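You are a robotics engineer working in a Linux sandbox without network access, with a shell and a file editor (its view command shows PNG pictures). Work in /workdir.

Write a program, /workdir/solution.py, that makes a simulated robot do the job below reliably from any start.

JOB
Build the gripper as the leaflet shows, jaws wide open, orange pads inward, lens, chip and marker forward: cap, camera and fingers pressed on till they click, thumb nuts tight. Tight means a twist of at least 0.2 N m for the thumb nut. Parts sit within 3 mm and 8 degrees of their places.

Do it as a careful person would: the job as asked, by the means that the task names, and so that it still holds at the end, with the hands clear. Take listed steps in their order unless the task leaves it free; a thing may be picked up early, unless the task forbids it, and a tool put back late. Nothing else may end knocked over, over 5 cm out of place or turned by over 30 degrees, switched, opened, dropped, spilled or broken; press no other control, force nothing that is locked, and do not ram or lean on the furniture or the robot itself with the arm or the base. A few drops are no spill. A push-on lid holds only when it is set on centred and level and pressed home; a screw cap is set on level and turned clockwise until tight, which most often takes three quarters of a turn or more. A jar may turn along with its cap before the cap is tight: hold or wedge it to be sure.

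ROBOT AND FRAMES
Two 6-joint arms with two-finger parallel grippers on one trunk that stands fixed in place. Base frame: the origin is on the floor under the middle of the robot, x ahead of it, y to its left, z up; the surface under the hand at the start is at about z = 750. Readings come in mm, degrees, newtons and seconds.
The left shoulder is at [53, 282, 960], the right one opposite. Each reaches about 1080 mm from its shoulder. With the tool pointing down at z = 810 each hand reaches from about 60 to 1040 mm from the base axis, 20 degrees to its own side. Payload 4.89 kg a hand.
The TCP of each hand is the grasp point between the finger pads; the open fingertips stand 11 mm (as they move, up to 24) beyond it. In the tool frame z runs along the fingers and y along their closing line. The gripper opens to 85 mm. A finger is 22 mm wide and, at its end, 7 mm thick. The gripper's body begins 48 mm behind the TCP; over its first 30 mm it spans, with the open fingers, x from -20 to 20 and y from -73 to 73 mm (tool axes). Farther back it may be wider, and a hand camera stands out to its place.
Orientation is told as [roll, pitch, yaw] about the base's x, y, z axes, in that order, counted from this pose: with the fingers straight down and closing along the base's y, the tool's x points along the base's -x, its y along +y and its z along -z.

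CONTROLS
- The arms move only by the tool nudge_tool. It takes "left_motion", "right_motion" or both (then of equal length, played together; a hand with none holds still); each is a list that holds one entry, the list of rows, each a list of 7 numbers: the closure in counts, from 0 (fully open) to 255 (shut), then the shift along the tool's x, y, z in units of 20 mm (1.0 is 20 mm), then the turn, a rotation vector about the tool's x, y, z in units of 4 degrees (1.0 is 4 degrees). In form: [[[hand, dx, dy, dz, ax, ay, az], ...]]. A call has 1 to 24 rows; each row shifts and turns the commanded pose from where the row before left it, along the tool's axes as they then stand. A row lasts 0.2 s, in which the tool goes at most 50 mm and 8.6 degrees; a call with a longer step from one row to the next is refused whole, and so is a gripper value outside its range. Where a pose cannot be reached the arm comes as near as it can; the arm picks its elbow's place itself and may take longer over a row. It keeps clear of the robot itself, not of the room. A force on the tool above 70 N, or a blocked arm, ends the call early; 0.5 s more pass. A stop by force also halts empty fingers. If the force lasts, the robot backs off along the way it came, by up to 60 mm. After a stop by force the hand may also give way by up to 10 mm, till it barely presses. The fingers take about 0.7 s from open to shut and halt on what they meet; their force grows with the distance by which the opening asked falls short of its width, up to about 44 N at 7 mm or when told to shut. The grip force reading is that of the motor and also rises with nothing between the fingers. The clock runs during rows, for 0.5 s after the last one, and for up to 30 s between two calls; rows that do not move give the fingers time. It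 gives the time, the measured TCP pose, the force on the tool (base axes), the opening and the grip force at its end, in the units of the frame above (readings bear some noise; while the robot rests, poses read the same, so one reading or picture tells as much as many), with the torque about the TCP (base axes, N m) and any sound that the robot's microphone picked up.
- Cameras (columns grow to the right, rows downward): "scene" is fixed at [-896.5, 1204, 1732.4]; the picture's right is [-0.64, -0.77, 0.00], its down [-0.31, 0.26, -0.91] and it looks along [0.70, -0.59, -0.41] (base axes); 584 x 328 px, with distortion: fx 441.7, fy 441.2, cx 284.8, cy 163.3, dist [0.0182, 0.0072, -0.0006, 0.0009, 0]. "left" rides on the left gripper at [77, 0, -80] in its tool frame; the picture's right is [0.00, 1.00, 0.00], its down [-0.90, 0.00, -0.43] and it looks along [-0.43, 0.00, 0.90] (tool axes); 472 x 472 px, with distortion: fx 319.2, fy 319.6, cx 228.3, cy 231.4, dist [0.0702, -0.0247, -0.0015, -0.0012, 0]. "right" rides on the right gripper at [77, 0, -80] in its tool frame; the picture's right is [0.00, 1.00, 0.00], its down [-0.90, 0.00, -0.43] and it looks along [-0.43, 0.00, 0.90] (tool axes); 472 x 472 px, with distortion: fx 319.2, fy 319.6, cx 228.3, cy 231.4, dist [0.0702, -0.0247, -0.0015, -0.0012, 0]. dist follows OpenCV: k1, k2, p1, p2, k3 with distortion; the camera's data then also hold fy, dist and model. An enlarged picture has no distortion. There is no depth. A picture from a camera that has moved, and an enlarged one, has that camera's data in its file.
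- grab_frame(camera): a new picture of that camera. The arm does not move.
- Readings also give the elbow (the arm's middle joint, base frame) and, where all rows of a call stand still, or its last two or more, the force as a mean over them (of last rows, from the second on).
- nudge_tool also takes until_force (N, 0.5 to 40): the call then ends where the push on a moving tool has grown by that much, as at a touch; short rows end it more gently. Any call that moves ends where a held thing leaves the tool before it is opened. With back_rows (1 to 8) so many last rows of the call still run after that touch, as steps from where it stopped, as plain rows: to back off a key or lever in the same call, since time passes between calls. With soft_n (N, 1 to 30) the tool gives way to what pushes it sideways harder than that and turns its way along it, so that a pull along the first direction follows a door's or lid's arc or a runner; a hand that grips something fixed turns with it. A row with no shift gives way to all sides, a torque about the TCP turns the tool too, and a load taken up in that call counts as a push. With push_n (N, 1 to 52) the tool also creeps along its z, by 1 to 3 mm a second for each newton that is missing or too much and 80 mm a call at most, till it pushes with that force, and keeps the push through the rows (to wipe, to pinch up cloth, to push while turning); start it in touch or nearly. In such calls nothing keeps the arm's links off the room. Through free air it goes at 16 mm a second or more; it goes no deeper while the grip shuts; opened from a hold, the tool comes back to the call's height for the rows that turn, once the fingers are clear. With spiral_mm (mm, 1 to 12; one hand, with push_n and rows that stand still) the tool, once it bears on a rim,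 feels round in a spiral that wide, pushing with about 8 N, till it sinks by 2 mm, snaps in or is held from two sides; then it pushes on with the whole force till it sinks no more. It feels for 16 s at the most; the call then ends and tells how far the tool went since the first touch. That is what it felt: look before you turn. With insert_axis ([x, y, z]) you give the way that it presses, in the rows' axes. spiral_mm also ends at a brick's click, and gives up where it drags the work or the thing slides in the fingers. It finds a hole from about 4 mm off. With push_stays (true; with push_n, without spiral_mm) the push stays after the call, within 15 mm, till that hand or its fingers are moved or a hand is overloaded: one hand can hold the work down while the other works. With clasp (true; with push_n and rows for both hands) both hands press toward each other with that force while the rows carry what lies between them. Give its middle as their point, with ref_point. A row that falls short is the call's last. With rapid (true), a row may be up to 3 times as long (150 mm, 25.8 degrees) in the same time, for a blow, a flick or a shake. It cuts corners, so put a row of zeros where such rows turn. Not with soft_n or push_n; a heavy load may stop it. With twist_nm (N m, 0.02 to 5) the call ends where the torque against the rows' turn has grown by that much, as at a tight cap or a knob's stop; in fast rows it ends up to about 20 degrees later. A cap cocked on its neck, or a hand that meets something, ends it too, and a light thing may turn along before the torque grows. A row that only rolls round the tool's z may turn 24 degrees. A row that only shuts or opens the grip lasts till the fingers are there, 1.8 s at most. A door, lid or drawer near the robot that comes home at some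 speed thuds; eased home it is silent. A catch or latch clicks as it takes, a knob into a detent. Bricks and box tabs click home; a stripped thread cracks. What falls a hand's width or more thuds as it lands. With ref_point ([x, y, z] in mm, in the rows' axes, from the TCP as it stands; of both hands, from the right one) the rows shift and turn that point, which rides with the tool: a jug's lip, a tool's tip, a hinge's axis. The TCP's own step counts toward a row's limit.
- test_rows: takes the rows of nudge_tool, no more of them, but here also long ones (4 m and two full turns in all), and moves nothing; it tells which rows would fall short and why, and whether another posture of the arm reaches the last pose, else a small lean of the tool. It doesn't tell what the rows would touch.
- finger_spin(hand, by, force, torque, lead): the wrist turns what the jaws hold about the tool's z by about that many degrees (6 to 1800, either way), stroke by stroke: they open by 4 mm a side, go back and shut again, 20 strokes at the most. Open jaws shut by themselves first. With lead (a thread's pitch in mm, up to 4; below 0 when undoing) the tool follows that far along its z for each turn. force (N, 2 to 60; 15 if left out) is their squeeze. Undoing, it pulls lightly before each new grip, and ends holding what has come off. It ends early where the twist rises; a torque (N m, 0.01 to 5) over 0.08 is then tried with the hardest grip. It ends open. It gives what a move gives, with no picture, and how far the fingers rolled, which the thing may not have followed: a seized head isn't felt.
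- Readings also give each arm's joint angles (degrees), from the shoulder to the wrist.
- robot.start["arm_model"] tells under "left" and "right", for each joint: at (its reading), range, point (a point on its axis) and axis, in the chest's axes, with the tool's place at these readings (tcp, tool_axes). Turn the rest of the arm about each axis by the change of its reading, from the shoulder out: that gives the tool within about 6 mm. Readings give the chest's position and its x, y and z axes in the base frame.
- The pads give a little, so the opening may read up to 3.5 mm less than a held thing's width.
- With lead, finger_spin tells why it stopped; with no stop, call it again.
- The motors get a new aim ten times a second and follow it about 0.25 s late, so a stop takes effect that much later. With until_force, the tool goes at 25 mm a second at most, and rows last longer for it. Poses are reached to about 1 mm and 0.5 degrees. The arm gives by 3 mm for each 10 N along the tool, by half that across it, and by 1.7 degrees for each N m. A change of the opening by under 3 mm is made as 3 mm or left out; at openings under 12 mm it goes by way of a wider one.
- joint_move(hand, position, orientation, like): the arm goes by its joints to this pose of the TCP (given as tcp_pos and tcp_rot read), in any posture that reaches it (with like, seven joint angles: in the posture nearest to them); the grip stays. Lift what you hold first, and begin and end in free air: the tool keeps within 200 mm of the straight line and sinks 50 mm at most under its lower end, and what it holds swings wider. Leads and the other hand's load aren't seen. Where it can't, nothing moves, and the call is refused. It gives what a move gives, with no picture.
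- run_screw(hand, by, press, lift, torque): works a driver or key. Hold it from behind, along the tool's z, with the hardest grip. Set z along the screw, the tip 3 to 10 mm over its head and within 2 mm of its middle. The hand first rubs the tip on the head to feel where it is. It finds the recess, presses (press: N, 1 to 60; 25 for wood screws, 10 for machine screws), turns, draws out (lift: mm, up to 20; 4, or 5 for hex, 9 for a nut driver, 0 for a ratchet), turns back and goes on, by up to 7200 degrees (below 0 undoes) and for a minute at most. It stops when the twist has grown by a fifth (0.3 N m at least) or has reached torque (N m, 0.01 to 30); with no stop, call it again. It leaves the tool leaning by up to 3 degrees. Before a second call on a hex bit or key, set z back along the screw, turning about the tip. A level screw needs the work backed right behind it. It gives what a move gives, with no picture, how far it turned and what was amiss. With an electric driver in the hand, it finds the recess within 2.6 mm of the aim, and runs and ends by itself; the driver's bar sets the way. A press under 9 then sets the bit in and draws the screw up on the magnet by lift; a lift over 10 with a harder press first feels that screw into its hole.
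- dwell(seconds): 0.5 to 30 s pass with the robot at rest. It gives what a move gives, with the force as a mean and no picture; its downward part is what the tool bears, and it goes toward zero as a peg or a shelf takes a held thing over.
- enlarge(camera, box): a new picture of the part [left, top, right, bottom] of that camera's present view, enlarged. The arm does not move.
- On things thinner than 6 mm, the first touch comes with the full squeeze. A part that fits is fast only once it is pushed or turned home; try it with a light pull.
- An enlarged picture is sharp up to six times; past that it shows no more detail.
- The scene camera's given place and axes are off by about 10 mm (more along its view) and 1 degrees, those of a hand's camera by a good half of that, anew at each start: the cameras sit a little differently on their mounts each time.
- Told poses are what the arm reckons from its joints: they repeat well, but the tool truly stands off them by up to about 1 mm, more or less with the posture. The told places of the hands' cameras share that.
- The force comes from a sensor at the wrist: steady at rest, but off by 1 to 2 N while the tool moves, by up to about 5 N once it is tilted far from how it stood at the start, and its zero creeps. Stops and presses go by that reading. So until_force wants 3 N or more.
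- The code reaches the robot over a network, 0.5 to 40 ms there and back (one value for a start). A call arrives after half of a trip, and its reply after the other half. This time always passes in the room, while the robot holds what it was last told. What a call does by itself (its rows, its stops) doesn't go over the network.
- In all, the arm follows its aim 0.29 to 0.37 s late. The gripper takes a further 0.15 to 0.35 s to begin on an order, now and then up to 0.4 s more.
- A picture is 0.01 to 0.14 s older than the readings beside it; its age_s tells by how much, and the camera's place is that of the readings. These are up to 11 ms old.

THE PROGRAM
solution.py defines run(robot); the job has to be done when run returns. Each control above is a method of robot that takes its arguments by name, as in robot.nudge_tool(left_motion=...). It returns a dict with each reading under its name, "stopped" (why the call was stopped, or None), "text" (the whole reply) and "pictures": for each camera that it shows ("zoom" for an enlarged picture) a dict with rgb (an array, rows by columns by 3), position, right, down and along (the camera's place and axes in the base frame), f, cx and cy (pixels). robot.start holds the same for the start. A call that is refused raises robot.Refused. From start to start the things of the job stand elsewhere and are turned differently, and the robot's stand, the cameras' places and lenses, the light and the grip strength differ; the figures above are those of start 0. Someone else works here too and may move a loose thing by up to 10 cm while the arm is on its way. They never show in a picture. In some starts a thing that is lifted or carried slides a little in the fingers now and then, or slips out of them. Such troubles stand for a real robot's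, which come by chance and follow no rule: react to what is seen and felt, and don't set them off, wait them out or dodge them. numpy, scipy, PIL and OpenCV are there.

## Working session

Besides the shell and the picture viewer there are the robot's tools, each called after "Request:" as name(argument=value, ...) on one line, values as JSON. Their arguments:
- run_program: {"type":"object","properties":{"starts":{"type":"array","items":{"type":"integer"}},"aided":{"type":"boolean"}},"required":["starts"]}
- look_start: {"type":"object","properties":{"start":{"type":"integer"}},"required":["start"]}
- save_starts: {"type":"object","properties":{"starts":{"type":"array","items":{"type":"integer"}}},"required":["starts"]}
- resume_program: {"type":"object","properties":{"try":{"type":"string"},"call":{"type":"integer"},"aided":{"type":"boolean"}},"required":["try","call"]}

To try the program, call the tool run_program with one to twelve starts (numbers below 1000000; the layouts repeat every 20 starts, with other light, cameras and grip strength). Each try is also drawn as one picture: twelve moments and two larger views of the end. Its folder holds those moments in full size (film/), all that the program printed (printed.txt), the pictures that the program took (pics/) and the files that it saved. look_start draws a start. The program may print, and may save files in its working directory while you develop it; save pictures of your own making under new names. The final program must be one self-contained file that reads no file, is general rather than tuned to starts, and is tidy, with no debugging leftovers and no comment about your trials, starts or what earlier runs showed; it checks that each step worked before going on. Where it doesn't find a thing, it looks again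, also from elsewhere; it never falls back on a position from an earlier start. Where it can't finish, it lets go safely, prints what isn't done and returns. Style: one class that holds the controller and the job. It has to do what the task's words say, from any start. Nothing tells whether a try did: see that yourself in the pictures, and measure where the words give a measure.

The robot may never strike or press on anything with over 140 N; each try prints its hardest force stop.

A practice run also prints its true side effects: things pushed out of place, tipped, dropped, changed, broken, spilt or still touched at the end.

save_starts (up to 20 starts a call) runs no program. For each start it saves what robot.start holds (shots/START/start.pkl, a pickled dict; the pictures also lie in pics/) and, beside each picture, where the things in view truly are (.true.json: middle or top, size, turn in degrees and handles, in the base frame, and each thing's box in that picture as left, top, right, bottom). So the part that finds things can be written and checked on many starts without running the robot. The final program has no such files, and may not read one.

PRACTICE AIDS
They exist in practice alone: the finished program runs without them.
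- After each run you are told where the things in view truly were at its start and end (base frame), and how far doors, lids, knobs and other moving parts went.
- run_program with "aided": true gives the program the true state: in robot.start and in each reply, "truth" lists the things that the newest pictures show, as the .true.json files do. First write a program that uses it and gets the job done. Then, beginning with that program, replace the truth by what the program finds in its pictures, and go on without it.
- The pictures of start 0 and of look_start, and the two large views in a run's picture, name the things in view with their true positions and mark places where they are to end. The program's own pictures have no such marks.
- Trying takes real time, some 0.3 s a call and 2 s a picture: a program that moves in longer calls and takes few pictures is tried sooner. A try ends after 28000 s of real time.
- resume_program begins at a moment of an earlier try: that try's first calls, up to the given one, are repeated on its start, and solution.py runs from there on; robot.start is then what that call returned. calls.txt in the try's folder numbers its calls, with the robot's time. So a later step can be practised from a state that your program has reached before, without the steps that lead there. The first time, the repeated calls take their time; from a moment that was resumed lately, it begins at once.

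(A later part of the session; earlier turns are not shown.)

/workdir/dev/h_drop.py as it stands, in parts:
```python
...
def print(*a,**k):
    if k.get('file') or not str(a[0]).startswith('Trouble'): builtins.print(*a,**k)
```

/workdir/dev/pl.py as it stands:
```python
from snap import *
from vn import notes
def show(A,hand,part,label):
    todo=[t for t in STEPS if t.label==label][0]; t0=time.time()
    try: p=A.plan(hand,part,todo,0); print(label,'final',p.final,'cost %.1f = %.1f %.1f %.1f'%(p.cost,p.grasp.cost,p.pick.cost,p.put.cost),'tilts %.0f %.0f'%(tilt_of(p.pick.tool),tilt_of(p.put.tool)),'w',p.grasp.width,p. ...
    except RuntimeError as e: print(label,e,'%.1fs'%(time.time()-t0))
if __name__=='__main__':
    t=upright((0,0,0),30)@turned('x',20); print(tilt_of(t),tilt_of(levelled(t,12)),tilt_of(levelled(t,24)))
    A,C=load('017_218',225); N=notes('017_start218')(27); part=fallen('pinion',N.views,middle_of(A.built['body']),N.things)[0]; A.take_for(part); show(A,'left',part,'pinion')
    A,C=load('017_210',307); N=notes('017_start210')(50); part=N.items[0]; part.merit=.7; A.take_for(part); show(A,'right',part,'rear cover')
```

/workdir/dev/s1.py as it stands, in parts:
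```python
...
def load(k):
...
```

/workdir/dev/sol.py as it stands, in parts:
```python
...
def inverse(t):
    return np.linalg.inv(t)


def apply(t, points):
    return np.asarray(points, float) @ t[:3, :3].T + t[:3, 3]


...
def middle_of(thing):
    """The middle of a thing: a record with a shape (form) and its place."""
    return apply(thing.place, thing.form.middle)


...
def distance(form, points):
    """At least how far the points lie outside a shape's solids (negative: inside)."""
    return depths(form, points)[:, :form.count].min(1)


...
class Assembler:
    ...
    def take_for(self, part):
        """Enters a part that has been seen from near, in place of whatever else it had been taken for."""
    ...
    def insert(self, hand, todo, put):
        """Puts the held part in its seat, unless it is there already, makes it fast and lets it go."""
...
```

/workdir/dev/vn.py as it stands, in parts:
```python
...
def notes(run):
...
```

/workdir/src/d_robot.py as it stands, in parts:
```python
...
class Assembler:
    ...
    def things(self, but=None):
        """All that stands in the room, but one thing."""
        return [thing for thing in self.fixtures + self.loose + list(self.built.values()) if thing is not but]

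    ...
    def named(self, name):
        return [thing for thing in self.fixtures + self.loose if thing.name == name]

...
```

```bash
cd /workdir; sed -n '183,207p;238,286p' runs/018_start239/log.txt | cut -c1-260; echo; sed -n 261,282p runs/018_start234/log.txt | cut -c1-260
```

```text
458/754 inspect nut 0.59 0.76 [767.9  304.2  766.47] 0.65 floor 0.88 #74
458/754 plan left True cost 0.16 0.00 0.00 tilt 0.00 0.05 w 26.60 37.60 
460/758 pregrasp 0.71 [ 0.25 -0.03 -0.16 -0.04 0.09 0.49] #75
464/764   grip 26.40 26.60 25.10 [0.00 0.70 1.40] [ 0.47 -1.11 0.13 0.12 -0.19 -0.26] 
465/767 TROUBLE RuntimeError('the nut was stopped or lost on its way: stopped in row 9 (left hand): the held thing left the tool; the commanded pose is now the measured one') 
466/768   clear left DROPPED nut [768.59 303.05 824.64] 
501/808 body again [0.57] [ 0.16 0.45 -0.22 0.  -0.  -0.01] 
501/808 stock fin60 tip63 cam47 fin42 nut49 car39 tip39 til30 | [(673, -431, 0.31)] 
@501
507/835 inspect nut 0.49 0.60 [819.94 261.41 758.29] 179.53 floor 0.68 #76
507/835 TROUBLE RuntimeError('no grasp of the nut is free') 
508/845   clear left None [745.94 343.59 918.56] 
542/877 body again [0.60] [-0.4  0.32 -0.05 -0.01 0.  0. ] 
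542/877 stock cam57 fin58 tip52 car40 tip44 til38 fin32 nut37 | [(561, -504, 0.36) (621, -493, 0.36) (591, -411, 0.35) (860, -243, 0.31)] 
@542
548/903 inspect nut 0.37 0.60 [819.99 261.31 758.35] 179.77 floor 0.80 #77
548/903 TROUBLE RuntimeError('no grasp of the nut is free') 
549/916   clear left None [721.31 312.92 914.36] 
583/947 body again [0.57] [ 0.3 -0.2 -0.14 -0.01 -0.  0.12] 
583/947 stock tip62 fin51 cam37 fin39 tip40 car34 nut35 | [(741, -433, 0.33) (678, -431, 0.39) (740, -295, 0.3) (819, 263, 0.49)] 
@583
589/978 inspect nut 0.35 0.60 [819.76 261.32 758.32] 179.60 floor 0.73 #78
589/978 TROUBLE RuntimeError('no grasp of the nut is free') 
590/987   clear left None [723.32 313.38 913.97] 
GIVEUP rear nut
692/1158 plan right True cost 1.44 0.45 0.00 tilt 0.00 0.08 w 4 15 
694/1161 pregrasp 0.70 [-0.12 -0.39 0.01 -0.09 0.02 -0.17] #91
698/1167   grip 4.00 4 22.50 [0.30 0.00 0.20] [ 0.14 0.3  0.21 0.1 -0.2  0.01] 
   STOP nudge_tool stopped in row 4 (right hand): the held thing left the tool; the commanded pose is now the measured one
700/1171 TROUBLE RuntimeError('the right hand was stopped on its way: stopped in row 4 (right hand): the held thing left the tool; the commanded pose is now the measured one') 
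702/1174   clear right DROPPED card [ 711.25 -353.76  929.16] 
737/1208 body again [0.60] [-0.36 0.49 -0.02 -0.  -0.01 -0.2 ] 
737/1208 stock fin57 tip59 tip58 til46 fin37 car29 nut37 | [(708, -570, 0.37) (676, -543, 0.32) (693, -520, 0.3) (591, -411, 0.32)] 
@737
744/1234 inspect card 0.29 0.46 [ 702.36 -549.19  753.99] 90.07 floor 0.42 #92
744/1234 plan right False cost 4.06 0.02 0.01 tilt 0.00 0.00 w 40 51 
746/1240 pregrasp 0.50 [-0.22 0.09 -0.08 -0.02 -0.02 0.03] #93
750/1246   grip 32.40 40 0.10 [-0.40 0.00 4.30] [ 0.45 -0.44 1.7  0.07 -0.07 -0.09] 
751/1247 TROUBLE RuntimeError('the fingers missed the card') 
753/1250   clear right None [ 689.81 -537.66  775.18] 
787/1280 body again [0.58] [ 0.3 -0.23 -0.04 -0.  0.01 0.22] 
787/1280 stock fin55 tip62 tip52 fin38 car32 nut38 til29 | [(717, -563, 0.38) (684, -536, 0.35) (675, -431, 0.41) (596, -413, 0.3)] 
@787
794/1306 inspect card 0.32 0.45 [ 711.21 -541.6   753.93] 90.08 floor 0.31 #94
794/1306 plan right False cost 4.06 0.05 0.04 tilt 7.50 7.50 w 40 51 
796/1314 pregrasp 0.57 [-0.08 -0.06 0.05 -0.1 -0.07 -0.01] #95
800/1320   grip 40.00 40 24.70 [0.50 0.10 -0.10] [0.08 0.19 0.12 0.07 0.07 0.17] 
803/1326   load 0.50 [-0.05 0.06 0.01 -0.06 0.22 0.27] #96
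806/1330   put [ 0.46 0.05 -1.62 0.21 0.08 0.21] True [0.20 0.10 0.90] 
@808
815/1339 inspect card 1 0.52 [ 599.96 -265.24  762.56] 89.73 floor 0.88 #97
815/1339 plan right False cost 1.94 0.01 0.01 tilt 0.00 0.00 w 40 51 
817/1345 pregrasp 0.64 [-0.05 -0.13 0.05 -0.05 0.03 -0.1 ] #98
821/1351   grip 40.00 40 25.20 [0.30 -1.10 0.50] [-0.35 -0.2  0.39 -0.12 0.07 -0.06] 
824/1355   load 0.51 [-0.29 0.12 0.42 -0.2  0.28 0.08] #99
827/1359   put [ 0.21 0.09 -0.79 0.06 -0.21 0.13] True [0.40 0.00 1.20] 
@829
836/1368 inspect card 1 0.52 [ 599.46 -263.19  762.08] 89.37 floor 0.27 #100
836/1368 plan right False cost 4.06 0.01 0.01 tilt 0.00 0.00 w 40 51 
838/1374 pregrasp 0.61 [-0.23 0.04 0.18 -0.04 0.04 -0.06] #101
842/1380   grip 32.40 40 0.00 [-0.30 -1.40 5.00] [ 0.3 -0.01 1.65 0.17 0.15 -0.12] 
843/1381 TROUBLE RuntimeError('the fingers missed the card') 
845/1385   clear right None [ 582.86 -267.54  783.86] 
879/1418 body again [0.58] [ 0.14 -0.16 -0.02 -0.01 0.  -0.26] 
879/1418 stock fin56 tip54 tip50 fin40 nut44 til34 car32 | [(676, -433, 0.36) (579, -276, 0.3) (621, -261, 0.51)] 
@879
886/1447 inspect card 0.32 0.49 [ 599.39 -259.5   761.86] 89.33 floor -0.07 #102
886/1447 plan right False cost 4.06 2.01 0.01 tilt 0.00 0.00 w 40 51 
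888/1457 pregrasp 0.61 [-0.15 0.01 0.08 0.02 -0.07 0.29] #103
892/1462   grip 32.40 40 0.10 [-0.40 -1.30 5.40] [ 0.26 -0.7  1.67 -0.  0.  -0.11] 
893/1464 TROUBLE RuntimeError('the fingers missed the card') 
895/1467   clear right None [ 582.8  -263.63  783.45] 
GIVEUP driver card
END 1478.4

TESTDROP driver card [ 483.64 -168.48  859.19]
609/1030 TROUBLE RuntimeError('test drop') 
611/1033   clear right DROPPED card [ 484.8  -167.33  904.91] 
644/1069 body again [0.62] [ 0.4 -0.6  0.  0.  0.02 0.06] 
644/1069 stock fin65 fin56 tip54 tip50 car39 til39 | [] 
@644
651/1091 inspect card 0.39 0.55 [ 554.41 -243.75  751.01] 90.20 floor -2.46 #88
651/1091 TROUBLE RuntimeError('no grasp of the card is free') 
653/1106   clear right None [ 591.34 -169.48  860.35] 
686/1135 body again [0.65] [-0.53 0.4 -0.02 -0.01 0.02 -0.1 ] 
686/1135 stock fin67 fin58 tip63 tip60 til40 car35 | [(468, -422, 0.32) (574, -252, 0.44)] 
@686
693/1157 inspect card 0.35 0.55 [ 554.04 -243.79  754.23] 89.97 floor 0.63 #89
693/1157 TROUBLE RuntimeError('no grasp of the card is free') 
695/1173   clear right None [ 590.7  -169.74  859.23] 
728/1200 body again [0.60] [ 0.27 -0.22 -0.03 -0.01 0.01 -0.01] 
728/1200 stock fin65 fin63 til49 tip54 tip52 car31 | [(574, -256, 0.44) (332, -196, 0.4)] 
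@728
735/1222 inspect card 0.31 0.55 [ 554.29 -243.72  751.06] 90.08 floor -2.44 #90
735/1222 TROUBLE RuntimeError('no grasp of the card is free') 
737/1237   clear right None [ 591.46 -169.73  859.82] 
GIVEUP driver card
```

```bash
cd /workdir; python3 dev/vn.py 018_239:76:92 018_234:89 018_239:100; cat > /tmp/a.py <<'E'
import sys; sys.path.insert(0,'/workdir/dev')
from pl import *
A,C=load('018_239',501); N=notes('018_start239')(76); part=N.items[0]; part.merit=.6; A.take_for(part)
for t in A.things():
    d=distance(t.form,apply(inverse(t.place),middle_of(part)[None]))[0]
    if d<150: print(t.name,round(d,1),middle_of(t))
print(A.named('leaflet')[0].place)
show(A,'left',part,'rear nut')
E
python3 /tmp/a.py
```

```text
leaflet 52.5 [978.02 -10.81 867.07]
mat 41.3 [659.14 239.59 753.31]
nut -2.5 [819.94 261.41 758.29]
[[  0.87  -0.01   0.5  933.08]
 [  0.01   1.     0.     0.55]
 [ -0.5    0.     0.87 909.47]
 [  0.     0.     0.     1.  ]]
rear nut no grasp of the nut is free 6.7s
```

View /workdir/pics/a.png

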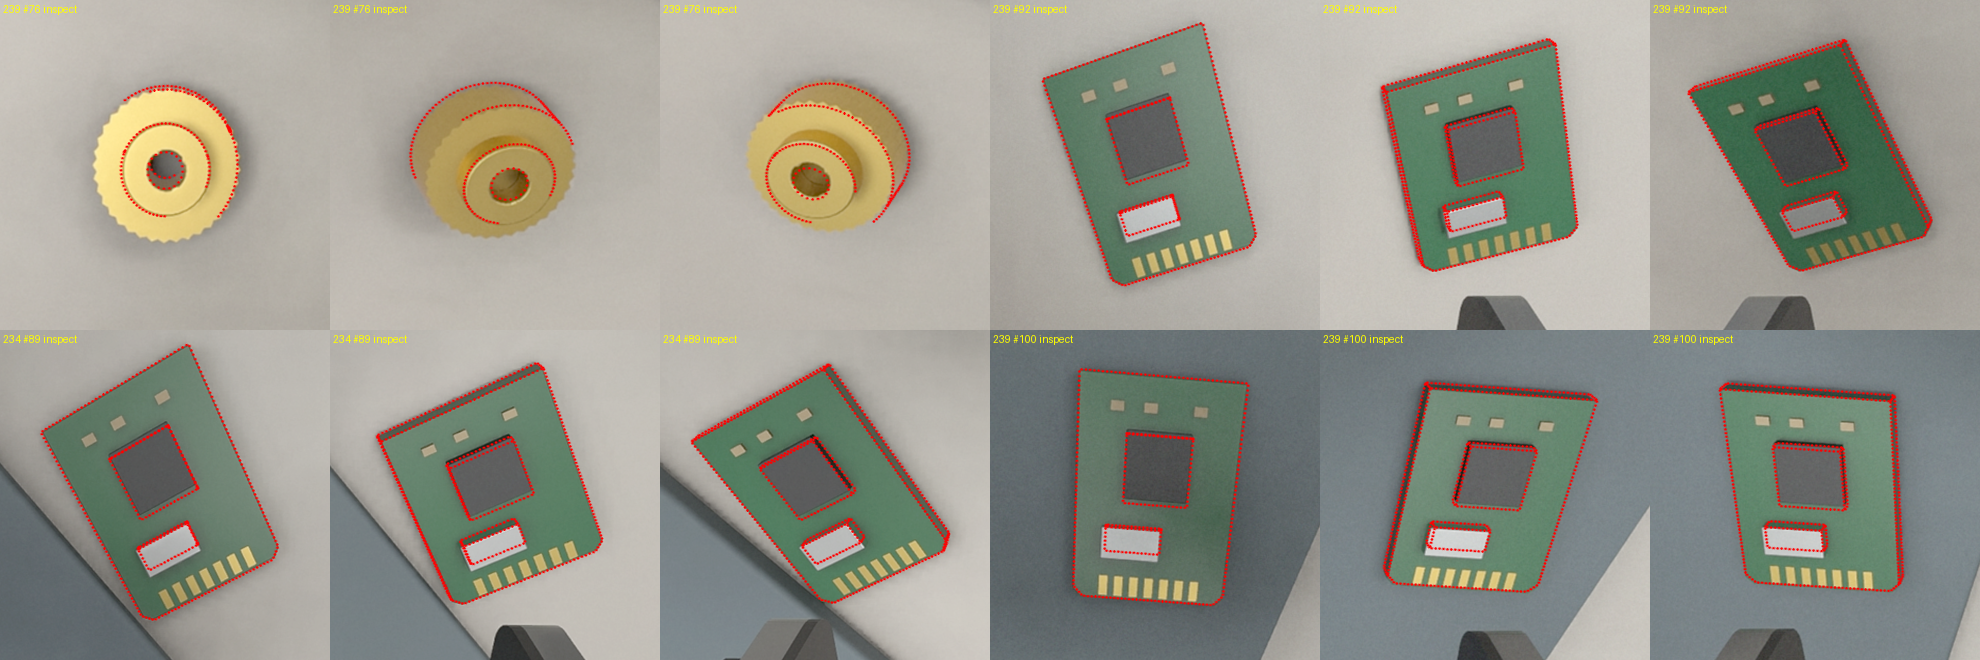

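```bash
cd /workdir; for s in 220 221 224 225; do echo "#### $s"; grep "TROUBLE\|TESTDROP\|GIVEUP\|inspect\|on body\|plan\|CHECK" runs/018_start$s/log.txt | grep -v "test drop" | awk '/TESTDROP/{p=1} p' | sed -e 's/RuntimeError//' -e 's/on body \[.*\] \[/on body [/' -e 's/cost .* tilt/tilt/' | cut -c1-120 | head -60; done
```

```text
#### 220
TESTDROP motor [590.97 -45.91 864.49]
126/222 inspect motor 0.30 0.30 [556.97  53.6  778.29] 10.20 floor 1.09 #3
133/234 inspect motor 0.20 0.15 [ 704.65 -529.22  775.08] 92.01 floor -2.69 #4
140/245 inspect motor 0.20 0.20 [541.3   65.86 768.56] 146.38 floor -1.21 #5
146/251 inspect motor 0.20 0.05 [583.86 328.55 781.05] 4.61 floor -1.35 #6
153/262 inspect motor 0.16 0.18 [ 748.07 -329.36  778.34] 89.59 floor -1.53 #7
159/268 inspect motor 0.16 0.17 [ 680.47 -459.1   778.7 ] 141.36 floor 1.97 #8
165/273 inspect motor 0.15 0.23 [ 518.12 -316.08  777.48] 97.24 floor 0.86 #9
165/273 TROUBLE ('no motor is in sight') 
206/336 inspect motor 0.30 0.28 [554.84  55.2  780.96] 9.40 floor 3.54 #10
213/348 inspect motor 0.15 0.18 [ 750.79 -346.71  778.23] 149.36 floor -0.08 #11
220/361 inspect motor 0.14 0.04 [792.45  45.77 772.2 ] 3.21 floor -1.74 #12
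226/366 inspect motor 0.14 0.06 [540.55 165.25 776.99] 94.05 floor -4.14 #13
232/372 inspect motor 0.14 0.08 [538.83 300.9  781.26] 12.11 floor -3.09 #14
239/383 inspect motor 0.14 0.18 [ 648.24 -395.51  778.49] 88.47 floor -1.90 #15
245/389 inspect motor 0.14 0.18 [ 713.43 -435.69  779.5 ] 92.03 floor 0.43 #16
245/389 TROUBLE ('no motor is in sight') 
GIVEUP motor
288/452 inspect roller 0.73 0.65 [698.33 235.64 764.39] 0.95 floor 0.06 #17
288/452 plan left True tilt 0.00 0.05 w 15.80 26.80 
TESTDROP front roller [594.38 -24.61 850.72]
338/544 inspect roller 0.52 0.65 [687.16 311.57 764.81] 0.48 floor 0.55 #19
338/544 plan left True tilt 0.00 0.04 w 15.80 26.80 
359/590 CHECK front roller 0.73 [ 0.29 0.22 -0.21 0.17 0.29 0. ] #24
366/598 inspect roller 0.50 0.67 [587.54  -4.28 756.49] 0.53 floor 0.21 #25
366/598 plan left True tilt 0.00 0.11 w 15.80 26.80 
TESTDROP rear roller [ 613.21 -104.37  850.24]
417/697 on body [664.91 -69.66 795.64] #28
423/710 inspect roller 0.47 0.50 [665.57 -69.35 794.14] 85.40 floor 35.79 #29
423/710 TROUBLE ('no grasp of the roller is free') 
465/809 on body [664.86 -69.68 796.62] #31
471/820 inspect roller 0.46 0.48 [665.64 -69.33 794.11] 84.92 floor 35.72 #32
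471/820 TROUBLE ('no grasp of the roller is free') 
513/926 on body [ 620.29 -125.95  798.49] #34
519/939 inspect roller 0.26 0.31 [ 534.85 -308.84  765.87] 93.42 floor -0.29 #35
525/948 inspect roller 0.25 0.25 [ 733.66 -332.77  765.19] 94.30 floor -1.12 #36
531/955 inspect roller 0.22 0.30 [ 535.08 -308.98  765.51] 92.72 floor -0.61 #37
538/968 inspect roller 0.21 0.31 [533.53 282.23 764.7 ] 87.40 floor -1.41 #38
545/982 inspect roller 0.20 0.28 [ 775.84 -332.35  768.5 ] 55.78 floor 5.39 #39
551/990 inspect roller 0.19 0.31 [ 534.61 -310.11  766.94] 94.18 floor 0.74 #40
551/990 TROUBLE ('no roller is in sight') 
GIVEUP rear roller
#### 221
TESTDROP motor [566.83 116.64 863.38]
126/214 inspect motor 0.46 0.63 [489.51 176.45 771.93] 0.49 floor -8.46 #3
126/214 plan left True tilt 0.00 0.04 w 42 53 
148/247 CHECK motor 0.56 [-0.4  0.03 -0.77 -0.79 -0.03 1.39] #10
155/256 inspect roller 0.63 0.62 [658.52 470.01 756.28] 3.82 floor -0.43 #11
155/256 plan left True tilt 3.82 0.05 w 15.80 26.80 
TESTDROP front roller [574.91 152.47 850.2 ]
205/334 inspect roller 0.52 0.60 [566.27 230.65 764.11] 3.34 floor -0.54 #13
205/334 plan left False tilt 16.18 15.00 w 15.80 26.80 
226/389 inspect roller 1 0.61 [675.43 293.02 764.35] 0.68 floor 0.06 #16
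226/389 plan left True tilt 0.00 0.06 w 15.80 26.80 
246/422 CHECK front roller 0.69 [ 0.34 0.15 -0.13 0.53 0.18 0. ] #21
253/429 inspect roller 0.50 0.63 [533.98 296.82 763.94] 0.59 floor -0.34 #22
253/429 plan left True tilt 0.00 0.02 w 15.80 26.80 
TESTDROP rear roller [600.99  41.69 850.09]
304/514 inspect roller 0.36 0.25 [ 683.62 -183.45  764.84] 93.82 floor -1.44 #24
311/526 inspect roller 0.20 0.20 [471.12 404.13 764.47] 3.50 floor -0.08 #25
317/533 inspect roller 0.18 0.29 [471.24 389.87 766.49] 85.44 floor 0.22 #26
324/547 inspect roller 0.17 0.20 [ 483.95 -154.65  766.01] 94.27 floor -0.30 #27
330/555 inspect roller 0.17 0.22 [ 483.93 -161.12  766.65] 85.66 floor 0.33 #28
337/569 inspect roller 0.17 0.15 [700.62 387.96 764.97] 90.59 floor -0.99 #29
344/581 inspect roller 0.16 0.17 [ 484.29 -351.32  764.68] 77.59 floor -2.34 #30
344/581 TROUBLE ('no roller is in sight') 
385/642 inspect roller 0.33 0.28 [471.44 383.66 766.75] 86.12 floor 0.54 #31
392/655 inspect roller 0.21 0.25 [ 458.78 -572.46  761.86] 90.83 floor 3.89 #32
398/664 inspect roller 0.17 0.10 [ 381.   -188.89  756.1 ] 90.11 floor -1.80 #33
404/674 inspect roller 0.16 0.26 [ 458.75 -620.64  761.45] 91.32 floor 3.43 #34
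411/688 inspect roller 0.16 0.08 [681.81 224.28 764.24] 5.71 floor -0.72 #35
418/701 inspect roller 0.15 0.09 [ 688.6  -328.29  766.15] 4.23 floor 1.38 #36
425/714 inspect roller 0.15 0.18 [603.41 147.98 759.81] 81.32 floor 1.08 #37
425/714 TROUBLE ('no roller is in sight') 
466/782 on body [595.26  56.89 801.98] #39
472/794 inspect roller 0.67 0.82 [595.08  56.64 801.85] 0.34 floor 45.60 #40
472/794 plan left True tilt 0.00 0.03 w 15.80 26.80 
493/838 CHECK rear roller 0.72 [-0.25 0.06 -0.18 -0.15 0.16 0. ] #45
500/846 inspect pinion 0.56 0.69 [538.92 386.93 763.86] 0.35 floor -0.24 #46
500/846 plan left True tilt 0.00 0.07 w 33.70 44.70 
TESTDROP pinion [578.37  81.59 849.27]
550/920 on body [577.9   83.92 808.59] #50
556/938 inspect pinion 0.53 0.60 [577.94  84.1  808.51] 27.41 floor 45.33 #51
556/938 plan left True tilt 27.41 0.33 w 33.70 44.70 
564/981 TROUBLE ('the left hand was stopped on its way: stopped in row 6 (left hand): the held thing left the tool; the 
606/1040 on body [614.71  97.95 802.3 ] #55
612/1056 inspect pinion 0.53 0.67 [614.63  98.13 802.01] 0.15 floor 45.97 #56
612/1056 TROUBLE ('no grasp of the pinion is free') 
653/1143 on body [615.08  97.78 801.96] #59
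659/1160 inspect pinion 0.55 0.68 [614.61  97.7  802.14] 0.10 floor 46.11 #60
659/1160 TROUBLE ('no grasp of the pinion is free') 
GIVEUP pinion
702/1250 inspect rack 0.55 0.69 [591.81 382.67 773.8 ] 0.31 floor -0.45 #61
702/1250 plan left True tilt 0.00 0.03 w 12 23 
TESTDROP front rack [588.05 144.87 840.37]
752/1332 inspect rack 0.57 0.66 [594.03 263.62 773.98] 1.09 floor -0.36 #63
752/1332 plan left True tilt 0.00 0.02 w 12 23 
774/1398 TROUBLE ('the rack was stopped or lost on its way: None') 
821/1474 on body [570.99 166.58 765.82] #72
827/1491 inspect rack 0.54 0.68 [594.9  263.18 773.92] 0.27 floor -0.31 #73
827/1491 plan left True tilt 0.00 0.07 w 12 23 
855/1576 TROUBLE ('the front rack does not go in') 
GIVEUP front rack
#### 224
TESTDROP pinion [691.97 -96.2  839.45]
211/331 on body [692.94 -82.9  802.36] #25
217/345 inspect pinion 0.56 0.66 [693.36 -82.89 802.27] 1.03 floor 45.96 #26
217/345 TROUBLE ('no grasp of the pinion is free') 
259/435 on body [693.06 -82.89 802.33] #29
265/450 inspect pinion 0.59 0.66 [693.27 -82.75 802.26] 0.88 floor 45.99 #30
265/450 TROUBLE ('no grasp of the pinion is free') 
307/539 on body [693.15 -82.91 802.27] #33
313/556 inspect pinion 0.57 0.67 [693.41 -82.93 802.05] 0.91 floor 45.77 #34
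313/556 TROUBLE ('no grasp of the pinion is free') 
GIVEUP pinion
356/648 inspect rack 0.55 0.62 [705.48 252.15 774.79] 0.60 floor 0.50 #35
356/648 plan left True tilt 0.00 0.15 w 12 23 
TESTDROP front rack [ 716.67 -108.76  860.76]
408/732 on body [ 707.58 -121.47  820.13] #38
414/750 inspect rack 0.66 0.72 [ 707.7  -121.22  819.83] 29.99 floor 46.29 #39
414/750 plan right True tilt 29.99 0.13 w 12 23 
442/788 CHECK front rack 0.32 [-0.07 -0.04 2.56 -2.27 -0.9  0.24] #48
442/788 TROUBLE ('the front rack does not sit right') 
485/849 on body [ 718.45 -129.26  818.49] #50
491/867 inspect rack 0.62 0.66 [ 718.55 -129.4   818.52] 7.87 floor 46.44 #51
491/867 plan right True tilt 7.87 0.10 w 12 23 
512/903 CHECK front rack 0.33 [-0.39 -1.04 1.55 -1.08 -1.71 -1.91] #56
520/918 inspect rack 0.50 0.61 [705.34 130.44 774.57] 1.15 floor 0.13 #57
520/918 plan left True tilt 0.00 0.06 w 12 23 
TESTDROP rear rack [683.57 -27.28 841.09]
572/1007 on body [ 713.98 -126.6   799.79] #60
578/1025 inspect rack 0.42 0.42 [ 713.76 -126.92  800.7 ] 74.38 floor 22.70 #61
578/1025 TROUBLE ('no grasp of the rack is free') 
620/1103 on body [ 713.98 -126.66  800.03] #63
626/1119 inspect rack 0.41 0.46 [ 713.79 -127.06  800.39] 74.51 floor 22.35 #64
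626/1119 TROUBLE ('no grasp of the rack is free') 
668/1193 on body [ 716.64 -125.01  796.33] #66
674/1210 inspect rack 0.45 0.50 [ 715.32 -125.74  798.28] 80.69 floor 21.55 #67
674/1210 TROUBLE ('no grasp of the rack is free') 
GIVEUP rear rack
#### 225
TESTDROP rear rack [532.42  -2.64 860.91]
309/475 on body [531.42 -10.53 824.92] #40
316/497 inspect rack 0.67 0.71 [531.29 -10.54 824.67] 0.67 floor 58.27 #41
316/497 plan left True tilt 0.00 0.06 w 12 23 
336/525 CHECK rear rack 0.62 [-0.72 -0.23 0.19 0.52 -0.1 -0.17] #46
345/541 inspect cover 0.76 0.82 [ 472.47 -313.2   761.26] 12.94 floor -0.49 #47
345/541 plan right True tilt 12.94 0.14 w 28 39 
TESTDROP front cover [521.54 -24.76 848.69]
396/619 on body [521.02 -26.04 813.78] #50
402/635 inspect cover 0.75 0.78 [521.07 -26.   813.58] 177.63 floor 57.82 #51
402/635 plan right True tilt 0.00 0.06 w 28 39 
422/660 CHECK front cover 0.78 [-0.14 0.05 0.2  1.66 -0.01 0.1 ] #56
429/669 inspect cover 0.81 0.80 [ 613.51 -310.88  763.25] 0.44 floor 0.22 #57
429/669 plan right True tilt 0.00 0.07 w 28 39 
436/681 TROUBLE ('the cover was stopped or lost on its way: stopped in row 9 (right hand): the held thing left the tool;
479/745 inspect cover 0.74 0.83 [ 618.55 -310.57  763.36] 0.21 floor 0.32 #59
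479/745 plan right True tilt 0.00 0.07 w 28 39 
TESTDROP rear cover [551.8  -93.91 849.02]
530/822 inspect cover 0.49 0.84 [ 558.02 -125.48  755.22] 1.30 floor -0.01 #61
530/822 TROUBLE ('no grasp of the cover is free') 
572/898 inspect cover 0.55 0.84 [ 558.08 -125.55  755.13] 1.39 floor -0.13 #62
572/898 TROUBLE ('no grasp of the cover is free') 
GIVEUP rear cover
615/973 inspect cap 0.74 0.82 [472.51 213.21 765.09] 1.31 floor -0.14 #63
615/973 plan left True tilt 0.00 0.31 w 21 32 
TESTDROP cap [522.58  17.25 839.9 ]
666/1050 inspect cap 0.70 0.78 [481.22 173.81 766.62] 1.72 floor 1.31 #65
666/1050 plan left True tilt 0.00 0.31 w 21 32 
682/1093 TROUBLE ('the cap was stopped or lost on its way: None') 
728/1158 inspect cap 0.67 0.78 [481.05 173.9  766.22] 1.69 floor 0.92 #73
728/1158 plan left True tilt 0.00 0.38 w 21 32 
758/1246 TROUBLE ('the cap does not go in') 
GIVEUP cap
```

```bash
cd /workdir; python3 dev/vn.py 018_220:3:29 018_221:56 018_224:26:61 018_225:61;  awk '/^752\//{p=1} p' runs/018_start221/log.txt | head -32 | cut -c1-200;  awk '/^666\//{p=1} p' runs/018_start225/log.txt | head -22 | cut -c1-200
```

```text
752/1332 inspect rack 0.57 0.66 [594.03 263.62 773.98] 1.09 floor -0.36 #63
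752/1332 plan left True cost 0.16 0.41 1.08 tilt 0.00 0.02 w 12 23 
754/1336 pregrasp 0.71 [ 0.57 -0.08 -0.05 0.14 0.14 0.04] #64
758/1342   grip 12.00 12 23.60 [0.30 -1.10 -0.40] [-0.23 0.41 -0.1  0.2 -0.2 -0.01] 
763/1354   base 0.81 [-0.53 -0.33 0.36 -0.02 0.04 -0.03] #65
763/1354   load 0.70 [ 0.37 -0.06 -0.15 -0.16 -0.73 -0.09] #66
763/1354   correct [-0.42 -1.51 0.48 0.76 -0.7 -0.38] 
765/1357   down 11.76 True [0.40 -1.00 0.20] 
766/1374   spiral [-1.52 -0.89 11.56 -0.5 -0.27 -0.26] None None [0.60 -4.00 7.40] 
768/1376   base 0.81 [ 0.41 0.06 -0.1 -0.03 0.03 0.06] #67
768/1376   load 0.61 [-0.23 -0.08 -0.53 0.28 -0.75 0.03] #68
768/1376   correct [ 0.76 -1.54 3.07 -0.31 -1.07 -0.8 ] 
770/1377   base 0.80 [-0.33 0.1  0.03 -0.01 0.02 -0.04] #69
770/1377   load 0.64 [ 0.06 -0.04 -0.2  0.04 -0.29 0. ] #70
770/1377   correct [ 0.07 -0.54 0.74 0.18 -0.24 -0.31] 
772/1380   down 11.88 True [0.40 -0.60 0.40] 
773/1397   spiral [ 0.62 1.7 11.58 -0.09 0.04 0.19] None None [0.20 0.70 8.00] 
774/1398 TROUBLE RuntimeError('the rack was stopped or lost on its way: None') 
815/1447 body again [0.61] [-0.77 0.01 -0.05 0.  -0.  0.21] 
815/1447 stock cov69 cov63 fin59 rac54 fin53 nut68 tip60 cam47 cap68 nut63 tip50 car33 til31 | [(575, -352, 0.31) (468, -336, 0.35) (685, -333, 0.3) (474, 395, 0.34)] 
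@815
821/1474   base 0.64 [ 0.63 -0.6 -0.06 0.06 -0.  -0.09] #71
821/1474 on body [0.23 0.20 0.18 0.16 0.17 0.19 0.18 0.15 0.16 0.17 0.19 0.15 0.03 0.02 0.02 0.02] [570.99 166.58 765.82] #72
827/1491 inspect rack 0.54 0.68 [594.9  263.18 773.92] 0.27 floor -0.31 #73
827/1491 plan left True cost 0.66 0.00 1.36 tilt 0.00 0.07 w 12 23 
829/1495 pregrasp 0.68 [-0.16 0.02 -0.02 -0.11 -0.1  0.07] #74
833/1501   grip 12.00 12 24.70 [0.40 -1.10 -0.80] [-0.72 0.46 -0.22 0.  -0.  0.03] 
837/1510   base 0.73 [ 0.08 0.29 -0.09 -0.03 -0.02 -0. ] #75
837/1510   load 0.59 [-0.62 0.01 -0.15 -0.12 -1.03 0.02] #76
837/1510   correct [ 0.8 -0.28 -0.18 -0.6 -0.97 -0.14] 
839/1513   down 12.09 True [0.30 -1.20 -0.40] 
840/1530   spiral [ 0.34 -0.22 11.79 -0.24 0.15 0.3 ] None None [-1.80 -1.90 5.30] 
666/1050 inspect cap 0.70 0.78 [481.22 173.81 766.62] 1.72 floor 1.31 #65
666/1050 plan left True cost 0.64 0.00 0.15 tilt 0.00 0.31 w 21 32 
668/1056 pregrasp 0.75 [-0.19 0.61 -0.22 -0.37 -0.15 -0.08] #66
672/1063   grip 20.70 21 32.70 [0.10 0.30 0.10] [ 0.23 -0.16 -0.08 0.02 0.1  0.03] 
676/1070   base 0.76 [ 0.21 -0.07 0.3 -0.02 -0.  0.02] #67
676/1070   carrier 0.77 [ 0.05 0.11 -0.03 0.01 -0.06 -1.68] #68
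676/1070   load 0.70 [-0.08 0.18 0.79 0.28 -3.66 0.03] #69
676/1070   correct [-0.08 -0.9  0.81 3.53 -0.36 -0.05] 
678/1072   base 0.76 [-0.05 0.24 0.07 -0.02 0.01 0.01] #70
678/1072   carrier 0.71 [-0.04 -0.14 -0.03 0.01 -0.06 -0.59] #71
678/1072   load 0.71 [-0.23 0.  0.36 0.18 -0.58 0.02] #72
678/1072   correct [-0.58 0.42 0.73 0.56 -0.33 -0.08] 
680/1074   down 8.22 True [0.00 -0.20 1.90] 
681/1092   spiral [-0.3  1.18 7.92 -0.43 0.3 -0.97] None None [-4.40 -2.80 9.70] 
682/1093 TROUBLE RuntimeError('the cap was stopped or lost on its way: None') 
722/1137 body again [0.61] [ 0.18 -0.53 -0.14 0.01 0.  -0.11] 
722/1137 stock cam69 cov56 fin63 fin59 tip65 nut70 nut65 cap67 car49 tip51 til36 | [(493, -258, 0.35) (387, -197, 0.35)] 
@722
728/1158 inspect cap 0.67 0.78 [481.05 173.9  766.22] 1.69 floor 0.92 #73
728/1158 plan left True cost 0.64 0.01 0.64 tilt 0.00 0.38 w 21 32 
730/1165 pregrasp 0.80 [-0.26 0.28 -0.06 -0.19 -0.16 -0.06] #74
734/1171   grip 20.30 21 33.60 [0.30 0.20 -0.70] [-0.18 0.13 0.18 -0.11 0.09 0.08] 
```

View /workdir/pics/a.png

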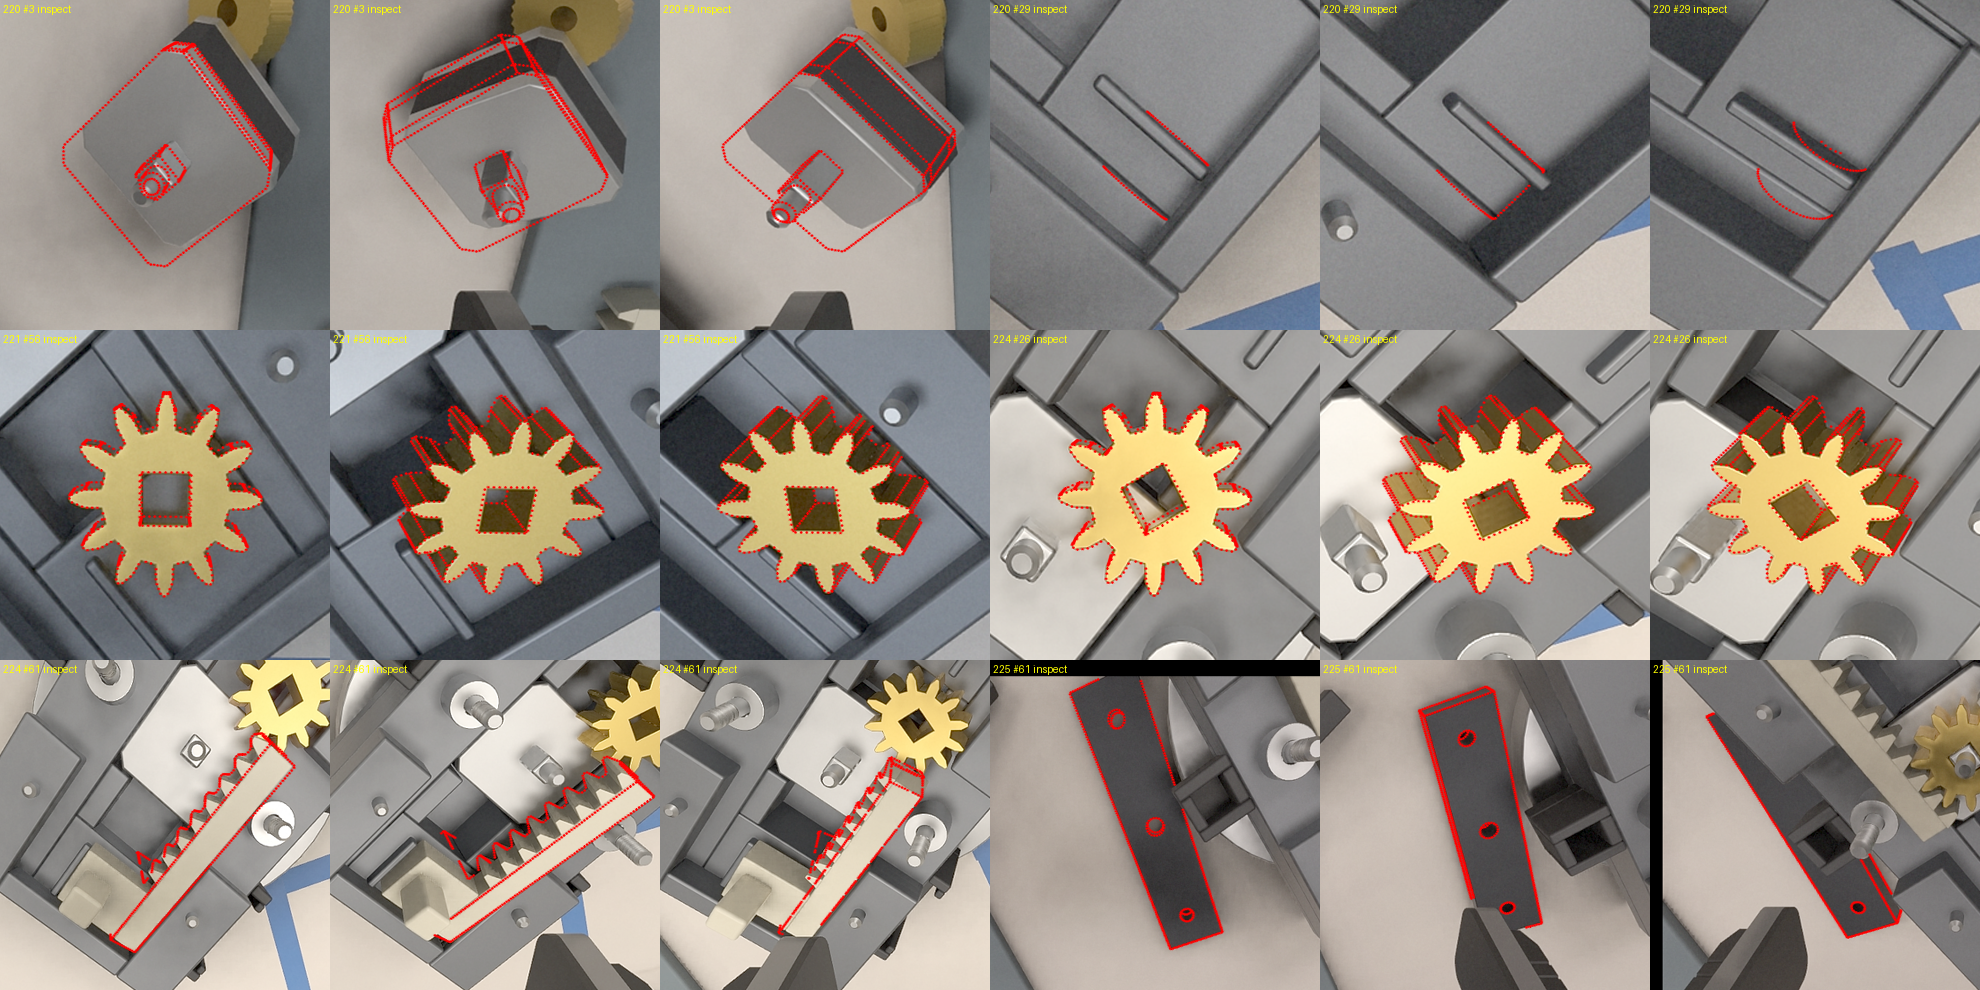

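```bash
cd /workdir; python3 dev/vn.py 018_225:65:66:69:72; for s in 226 229 230; do echo "#### $s"; grep "TROUBLE\|TESTDROP\|GIVEUP\|inspect\|on body\|plan\|CHECK" runs/018_start$s/log.txt | grep -v "test drop" | awk '/TESTDROP/{p=1} p' | sed -e 's/RuntimeError//' -e 's/on body \[.*\] \[/on body [/' -e 's/cost .* tilt/tilt/' | grep -v "inspect [a-z]* 0.[012]. 0.[012]" | cut -c1-100 | head -70; done
```

```text
#### 226
TESTDROP front cover [551.53 -55.64 848.1 ]
293/468 inspect cover 0.66 0.83 [ 621.56 -368.39  760.04] 11.05 floor -0.38 #41
293/468 plan right True tilt 11.05 0.16 w 28 39 
313/497 CHECK front cover 0.77 [-0.01 -0.18 0.21 -1.66 0.04 0.25] #46
320/504 inspect cover 0.57 0.85 [555.12 -61.12 755.33] 1.09 floor 0.02 #47
320/504 TROUBLE ('no grasp of the cover is free') 
362/590 inspect cover 0.67 0.86 [555.38 -60.98 754.92] 0.96 floor -0.29 #48
362/590 TROUBLE ('no grasp of the cover is free') 
404/679 inspect cover 0.54 0.85 [555.28 -60.94 754.91] 0.83 floor -0.30 #49
404/679 TROUBLE ('no grasp of the cover is free') 
446/775 inspect cover 0.64 0.87 [555.27 -61.   755.05] 0.87 floor -0.14 #50
446/775 TROUBLE ('no grasp of the cover is free') 
GIVEUP rear cover
489/863 inspect cap 0.72 0.82 [437.63 263.81 765.1 ] 2.24 floor -0.30 #51
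489/863 plan left True tilt 0.00 0.24 w 21 32 
TESTDROP cap [548.15  62.38 849.74]
540/941 on body [540.96  71.08 806.42] #55
546/956 inspect cap 0.54 0.65 [540.93  71.17 806.68] 88.11 floor 45.98 #56
546/956 plan left False tilt 30.41 7.50 w 21 27 
567/1012 inspect cap 1 0.65 [462.35 254.79 768.71] 90.92 floor 0.14 #59
567/1012 plan left False tilt 30.92 60.00 w 21 32 
588/1047 inspect cap 1 0.84 [543.84 375.89 764.82] 1.64 floor -0.47 #62
588/1047 plan left True tilt 0.00 0.38 w 21 32 
611/1081 CHECK cap 0.78 [-0.03 0.72 -0.25 -1.03 -0.02 -0. ] #69
618/1089 inspect nut 0.65 0.82 [603.48 253.19 766.01] 1.15 floor 0.35 #70
618/1089 plan left True tilt 0.00 0.11 w 26.60 37.60 
TESTDROP front nut [578.75  42.86 851.69]
668/1165 on body [599.35  37.06 797.02] #73
674/1184 inspect nut 0.59 0.80 [641.61 341.88 766.12] 0.75 floor 0.52 #74
674/1184 plan left True tilt 0.00 0.10 w 26.60 37.60 
755/1331 CHECK front nut 0.78 [-0.04 -0.02 0.17 0.63 -1.04 -0. ] #79
761/1336 on body [558.87  66.45 836.35] #81
802/1421 TROUBLE ('no nut is in sight') 
843/1482 on body [560.29  68.19 822.04] #89
880/1556 TROUBLE ('no nut is in sight') 
921/1614 on body [596.37  37.22 800.82] #97
927/1628 inspect nut 0.39 0.44 [596.29  37.51 801.14] 122.87 floor 35.92 #98
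927/1628 TROUBLE ('no grasp of the nut is free') 
968/1713 on body [555.67  66.71 834.38] #100
1007/1794 TROUBLE ('no nut is in sight') 
GIVEUP rear nut
#### 229
TESTDROP cap [651.     8.52 849.91]
350/564 on body [650.16   9.05 826.18] #57
357/587 inspect cap 0.77 0.83 [650.25   8.73 826.17] 0.46 floor 69.09 #58
357/587 plan left True tilt 0.00 0.65 w 21 32 
380/620 CHECK cap 0.72 [ 0.23 -0.68 -0.25 0.22 0.19 0. ] #65
387/627 inspect nut 0.69 0.79 [745.01 130.65 766.41] 0.78 floor 0.80 #66
387/627 plan left True tilt 0.00 0.07 w 26.60 37.60 
TESTDROP front nut [668.64  36.33 852.52]
438/706 on body [668.73  36.65 826.6 ] #69
445/730 inspect nut 0.80 0.78 [668.98  36.15 826.87] 0.46 floor 69.30 #70
445/730 plan left True tilt 0.00 0.03 w 26.60 37.60 
513/860 CHECK front nut 0.75 [-0.13 0.22 0.16 -0.26 0.52 -0. ] #75
520/868 inspect nut 0.69 0.80 [780.88 212.86 766.24] 0.96 floor 0.61 #76
520/868 plan left True tilt 0.00 0.05 w 26.60 37.60 
TESTDROP rear nut [694.6  -37.77 851.61]
572/947 on body [694.05 -37.09 827.18] #79
578/963 inspect nut 0.76 0.75 [693.83 -37.11 827.47] 0.39 floor 69.91 #80
578/963 plan right True tilt 0.00 0.01 w 26.60 37.60 
647/1096 CHECK rear nut 0.77 [-0.14 0.27 0.61 -0.88 -0.29 -0. ] #85
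654/1104 inspect camera 0.56 0.67 [ 809.56 -453.71  758.98] 81.89 floor -8.20 #86
654/1104 plan right False tilt 21.91 60.00 w 34 45 
675/1138 inspect camera 1 0.55 [ 653.97 -322.17  802.02] 0.21 floor -0.02 #89
675/1138 plan right True tilt 0.00 0.05 w 34 45 
TESTDROP camera [ 697.5  -103.65  855.56]
727/1219 inspect camera 0.41 0.59 [ 697.14 -104.27  793.48] 0.43 floor -0.56 #91
727/1219 plan right True tilt 0.00 0.04 w 34 45 
750/1252 CHECK camera 0.60 [-0.4  0.13 -0.53 0.57 -0.  -0.27] #96
757/1260 inspect card 0.32 0.50 [ 787.4  -390.33  785.13] 0.30 floor 0.04 #97
757/1260 plan right True tilt 0.00 0.07 w 4 15 
TESTDROP driver card [624.43 -77.84 868.67]
808/1337 on body [656.78 -57.6  799.56] #100
847/1402 TROUBLE ('no card is in sight') 
889/1458 on body [638.76 -49.92 829.42] #108
930/1536 TROUBLE ('no card is in sight') 
972/1594 on body [638.41 -49.91 829.91] #116
1010/1655 TROUBLE ('no card is in sight') 
GIVEUP driver card
1055/1719 on body [686.54 -51.97 815.88] #124
1061/1743 inspect tile 0.21 0.50 [ 728.96 -390.45  785.14] 1.38 floor 0.05 #125
1061/1743 plan right True tilt 0.00 0.08 w 4 15 
TESTDROP marker tile [663.55  26.02 879.14]
1112/1821 on body [663.8   26.28 841.81] #128
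1152/1896 TROUBLE ('no tile is in sight') 
1194/1954 on body [663.16  26.13 847.22] #136
1201/1983 inspect tile 0.51 0.59 [663.69  25.51 846.34] 0.21 floor 69.27 #137
1201/1983 plan left True tilt 0.00 0.11 w 4 15 
1221/2013 CHECK marker tile 0.59 [-0.2 -0.49 -0.12 0.  -0.44 -0.22] #142
#### 230
TESTDROP front nut [682.05 133.27 851.39]
427/669 on body [683.85 137.91 830.93] #66
433/686 inspect nut 0.67 0.67 [683.51 138.06 831.01] 49.19 floor 69.34 #67
433/686 plan left True tilt 49.19 0.09 w 26.60 37.60 
508/832 CHECK front nut 0.73 [-0.04 0.15 0.2 -0.21 0.86 0. ] #72
515/840 inspect nut 0.55 0.60 [653.05 256.41 761.59] 45.94 floor 0.32 #73
515/840 plan left False tilt 23.44 22.50 w 26.60 37.60 
536/876 inspect nut 1 0.78 [615.81 296.85 765.93] 1.03 floor 0.29 #76
536/876 plan left True tilt 0.00 0.02 w 26.60 37.60 
TESTDROP rear nut [711.05  69.73 850.94]
586/948 on body [709.01  84.71 824.53] #79
592/964 inspect nut 0.46 0.56 [708.91  84.85 824.71] 110.53 floor 59.65 #80
592/964 plan left False tilt 1.97 22.50 w 26.60 37.60 
615/1022 inspect nut 1 0.62 [ 614.57 -102.01  771.72] 90.10 floor 0.42 #83
615/1022 plan right False tilt 45.10 45.00 w 26.60 37.60 
636/1057 inspect nut 1 0.78 [ 642.23 -159.72  766.22] 0.91 floor 0.59 #86
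636/1057 plan right True tilt 0.00 0.04 w 26.60 37.60 
717/1213 CHECK rear nut 0.78 [-0.06 0.28 0.64 -0.78 0.24 -0. ] #91
724/1221 inspect camera 0.52 0.65 [ 805.26 -151.98  761.69] 88.40 floor -0.66 #92
724/1221 plan right False tilt 7.50 7.50 w 34 45 
745/1255 inspect camera 1 0.75 [ 634.39 -122.27  767.49] 81.32 floor -0.15 #95
745/1255 plan right False tilt 43.82 37.50 w 34 45 
766/1291 inspect camera 1 0.54 [ 632.92 -122.38  802.07] 0.46 floor 0.04 #98
766/1291 plan right True tilt 0.00 0.09 w 34 45 
TESTDROP camera [713.96  25.67 856.31]
817/1368 inspect camera 0.49 0.71 [689.36  -3.65 763.27] 79.24 floor -0.85 #100
817/1368 TROUBLE ('no grasp of the camera is free') 
859/1452 inspect camera 0.53 0.70 [689.34  -3.7  763.24] 79.18 floor -0.92 #101
859/1452 TROUBLE ('no grasp of the camera is free') 
901/1536 inspect camera 0.51 0.70 [689.27  -3.59 763.58] 79.46 floor -0.38 #102
901/1536 TROUBLE ('no grasp of the camera is free') 
GIVEUP camera
945/1625 inspect card 0.29 0.52 [ 788.47 -258.69  785.38] 0.13 floor 0.36 #103
945/1625 plan right True tilt 0.00 0.10 w 4 15 
TESTDROP driver card [639.86 108.67 858.79]
995/1701 on body [639.57 107.96 846.31] #106
1001/1720 inspect card 0.54 0.53 [639.53 108.17 846.05] 0.16 floor 69.00 #107
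1001/1720 plan left True tilt 0.00 0.15 w 4 15 
1021/1747 CHECK driver card 0.59 [-0.14 -0.3 -0.05 0.18 0.24 -0.64] #112
1029/1760 inspect tile 0.29 0.51 [ 730.26 -258.57  785.57] 1.36 floor 0.46 #113
1029/1760 plan right True tilt 0.00 0.14 w 4 15 
TESTDROP marker tile [715.13 110.62 868.9 ]
1080/1836 on body [715.05 127.61 797.76] #116
1086/1860 inspect tile 0.33 0.25 [715.45 126.08 801.56] 38.09 floor 22.74 #117
1127/1922 TROUBLE ('no tile is in sight') 
1168/1979 on body [713.01 144.63 800.21] #125
1208/2056 TROUBLE ('no tile is in sight') 
1249/2110 on body [722.04 128.18 817.66] #133
1255/2136 inspect tile 0.63 0.61 [722.05 128.54 817.22] 71.22 floor 48.89 #134
1255/2136 TROUBLE ('no grasp of the tile is free') 
GIVEUP marker tile
```

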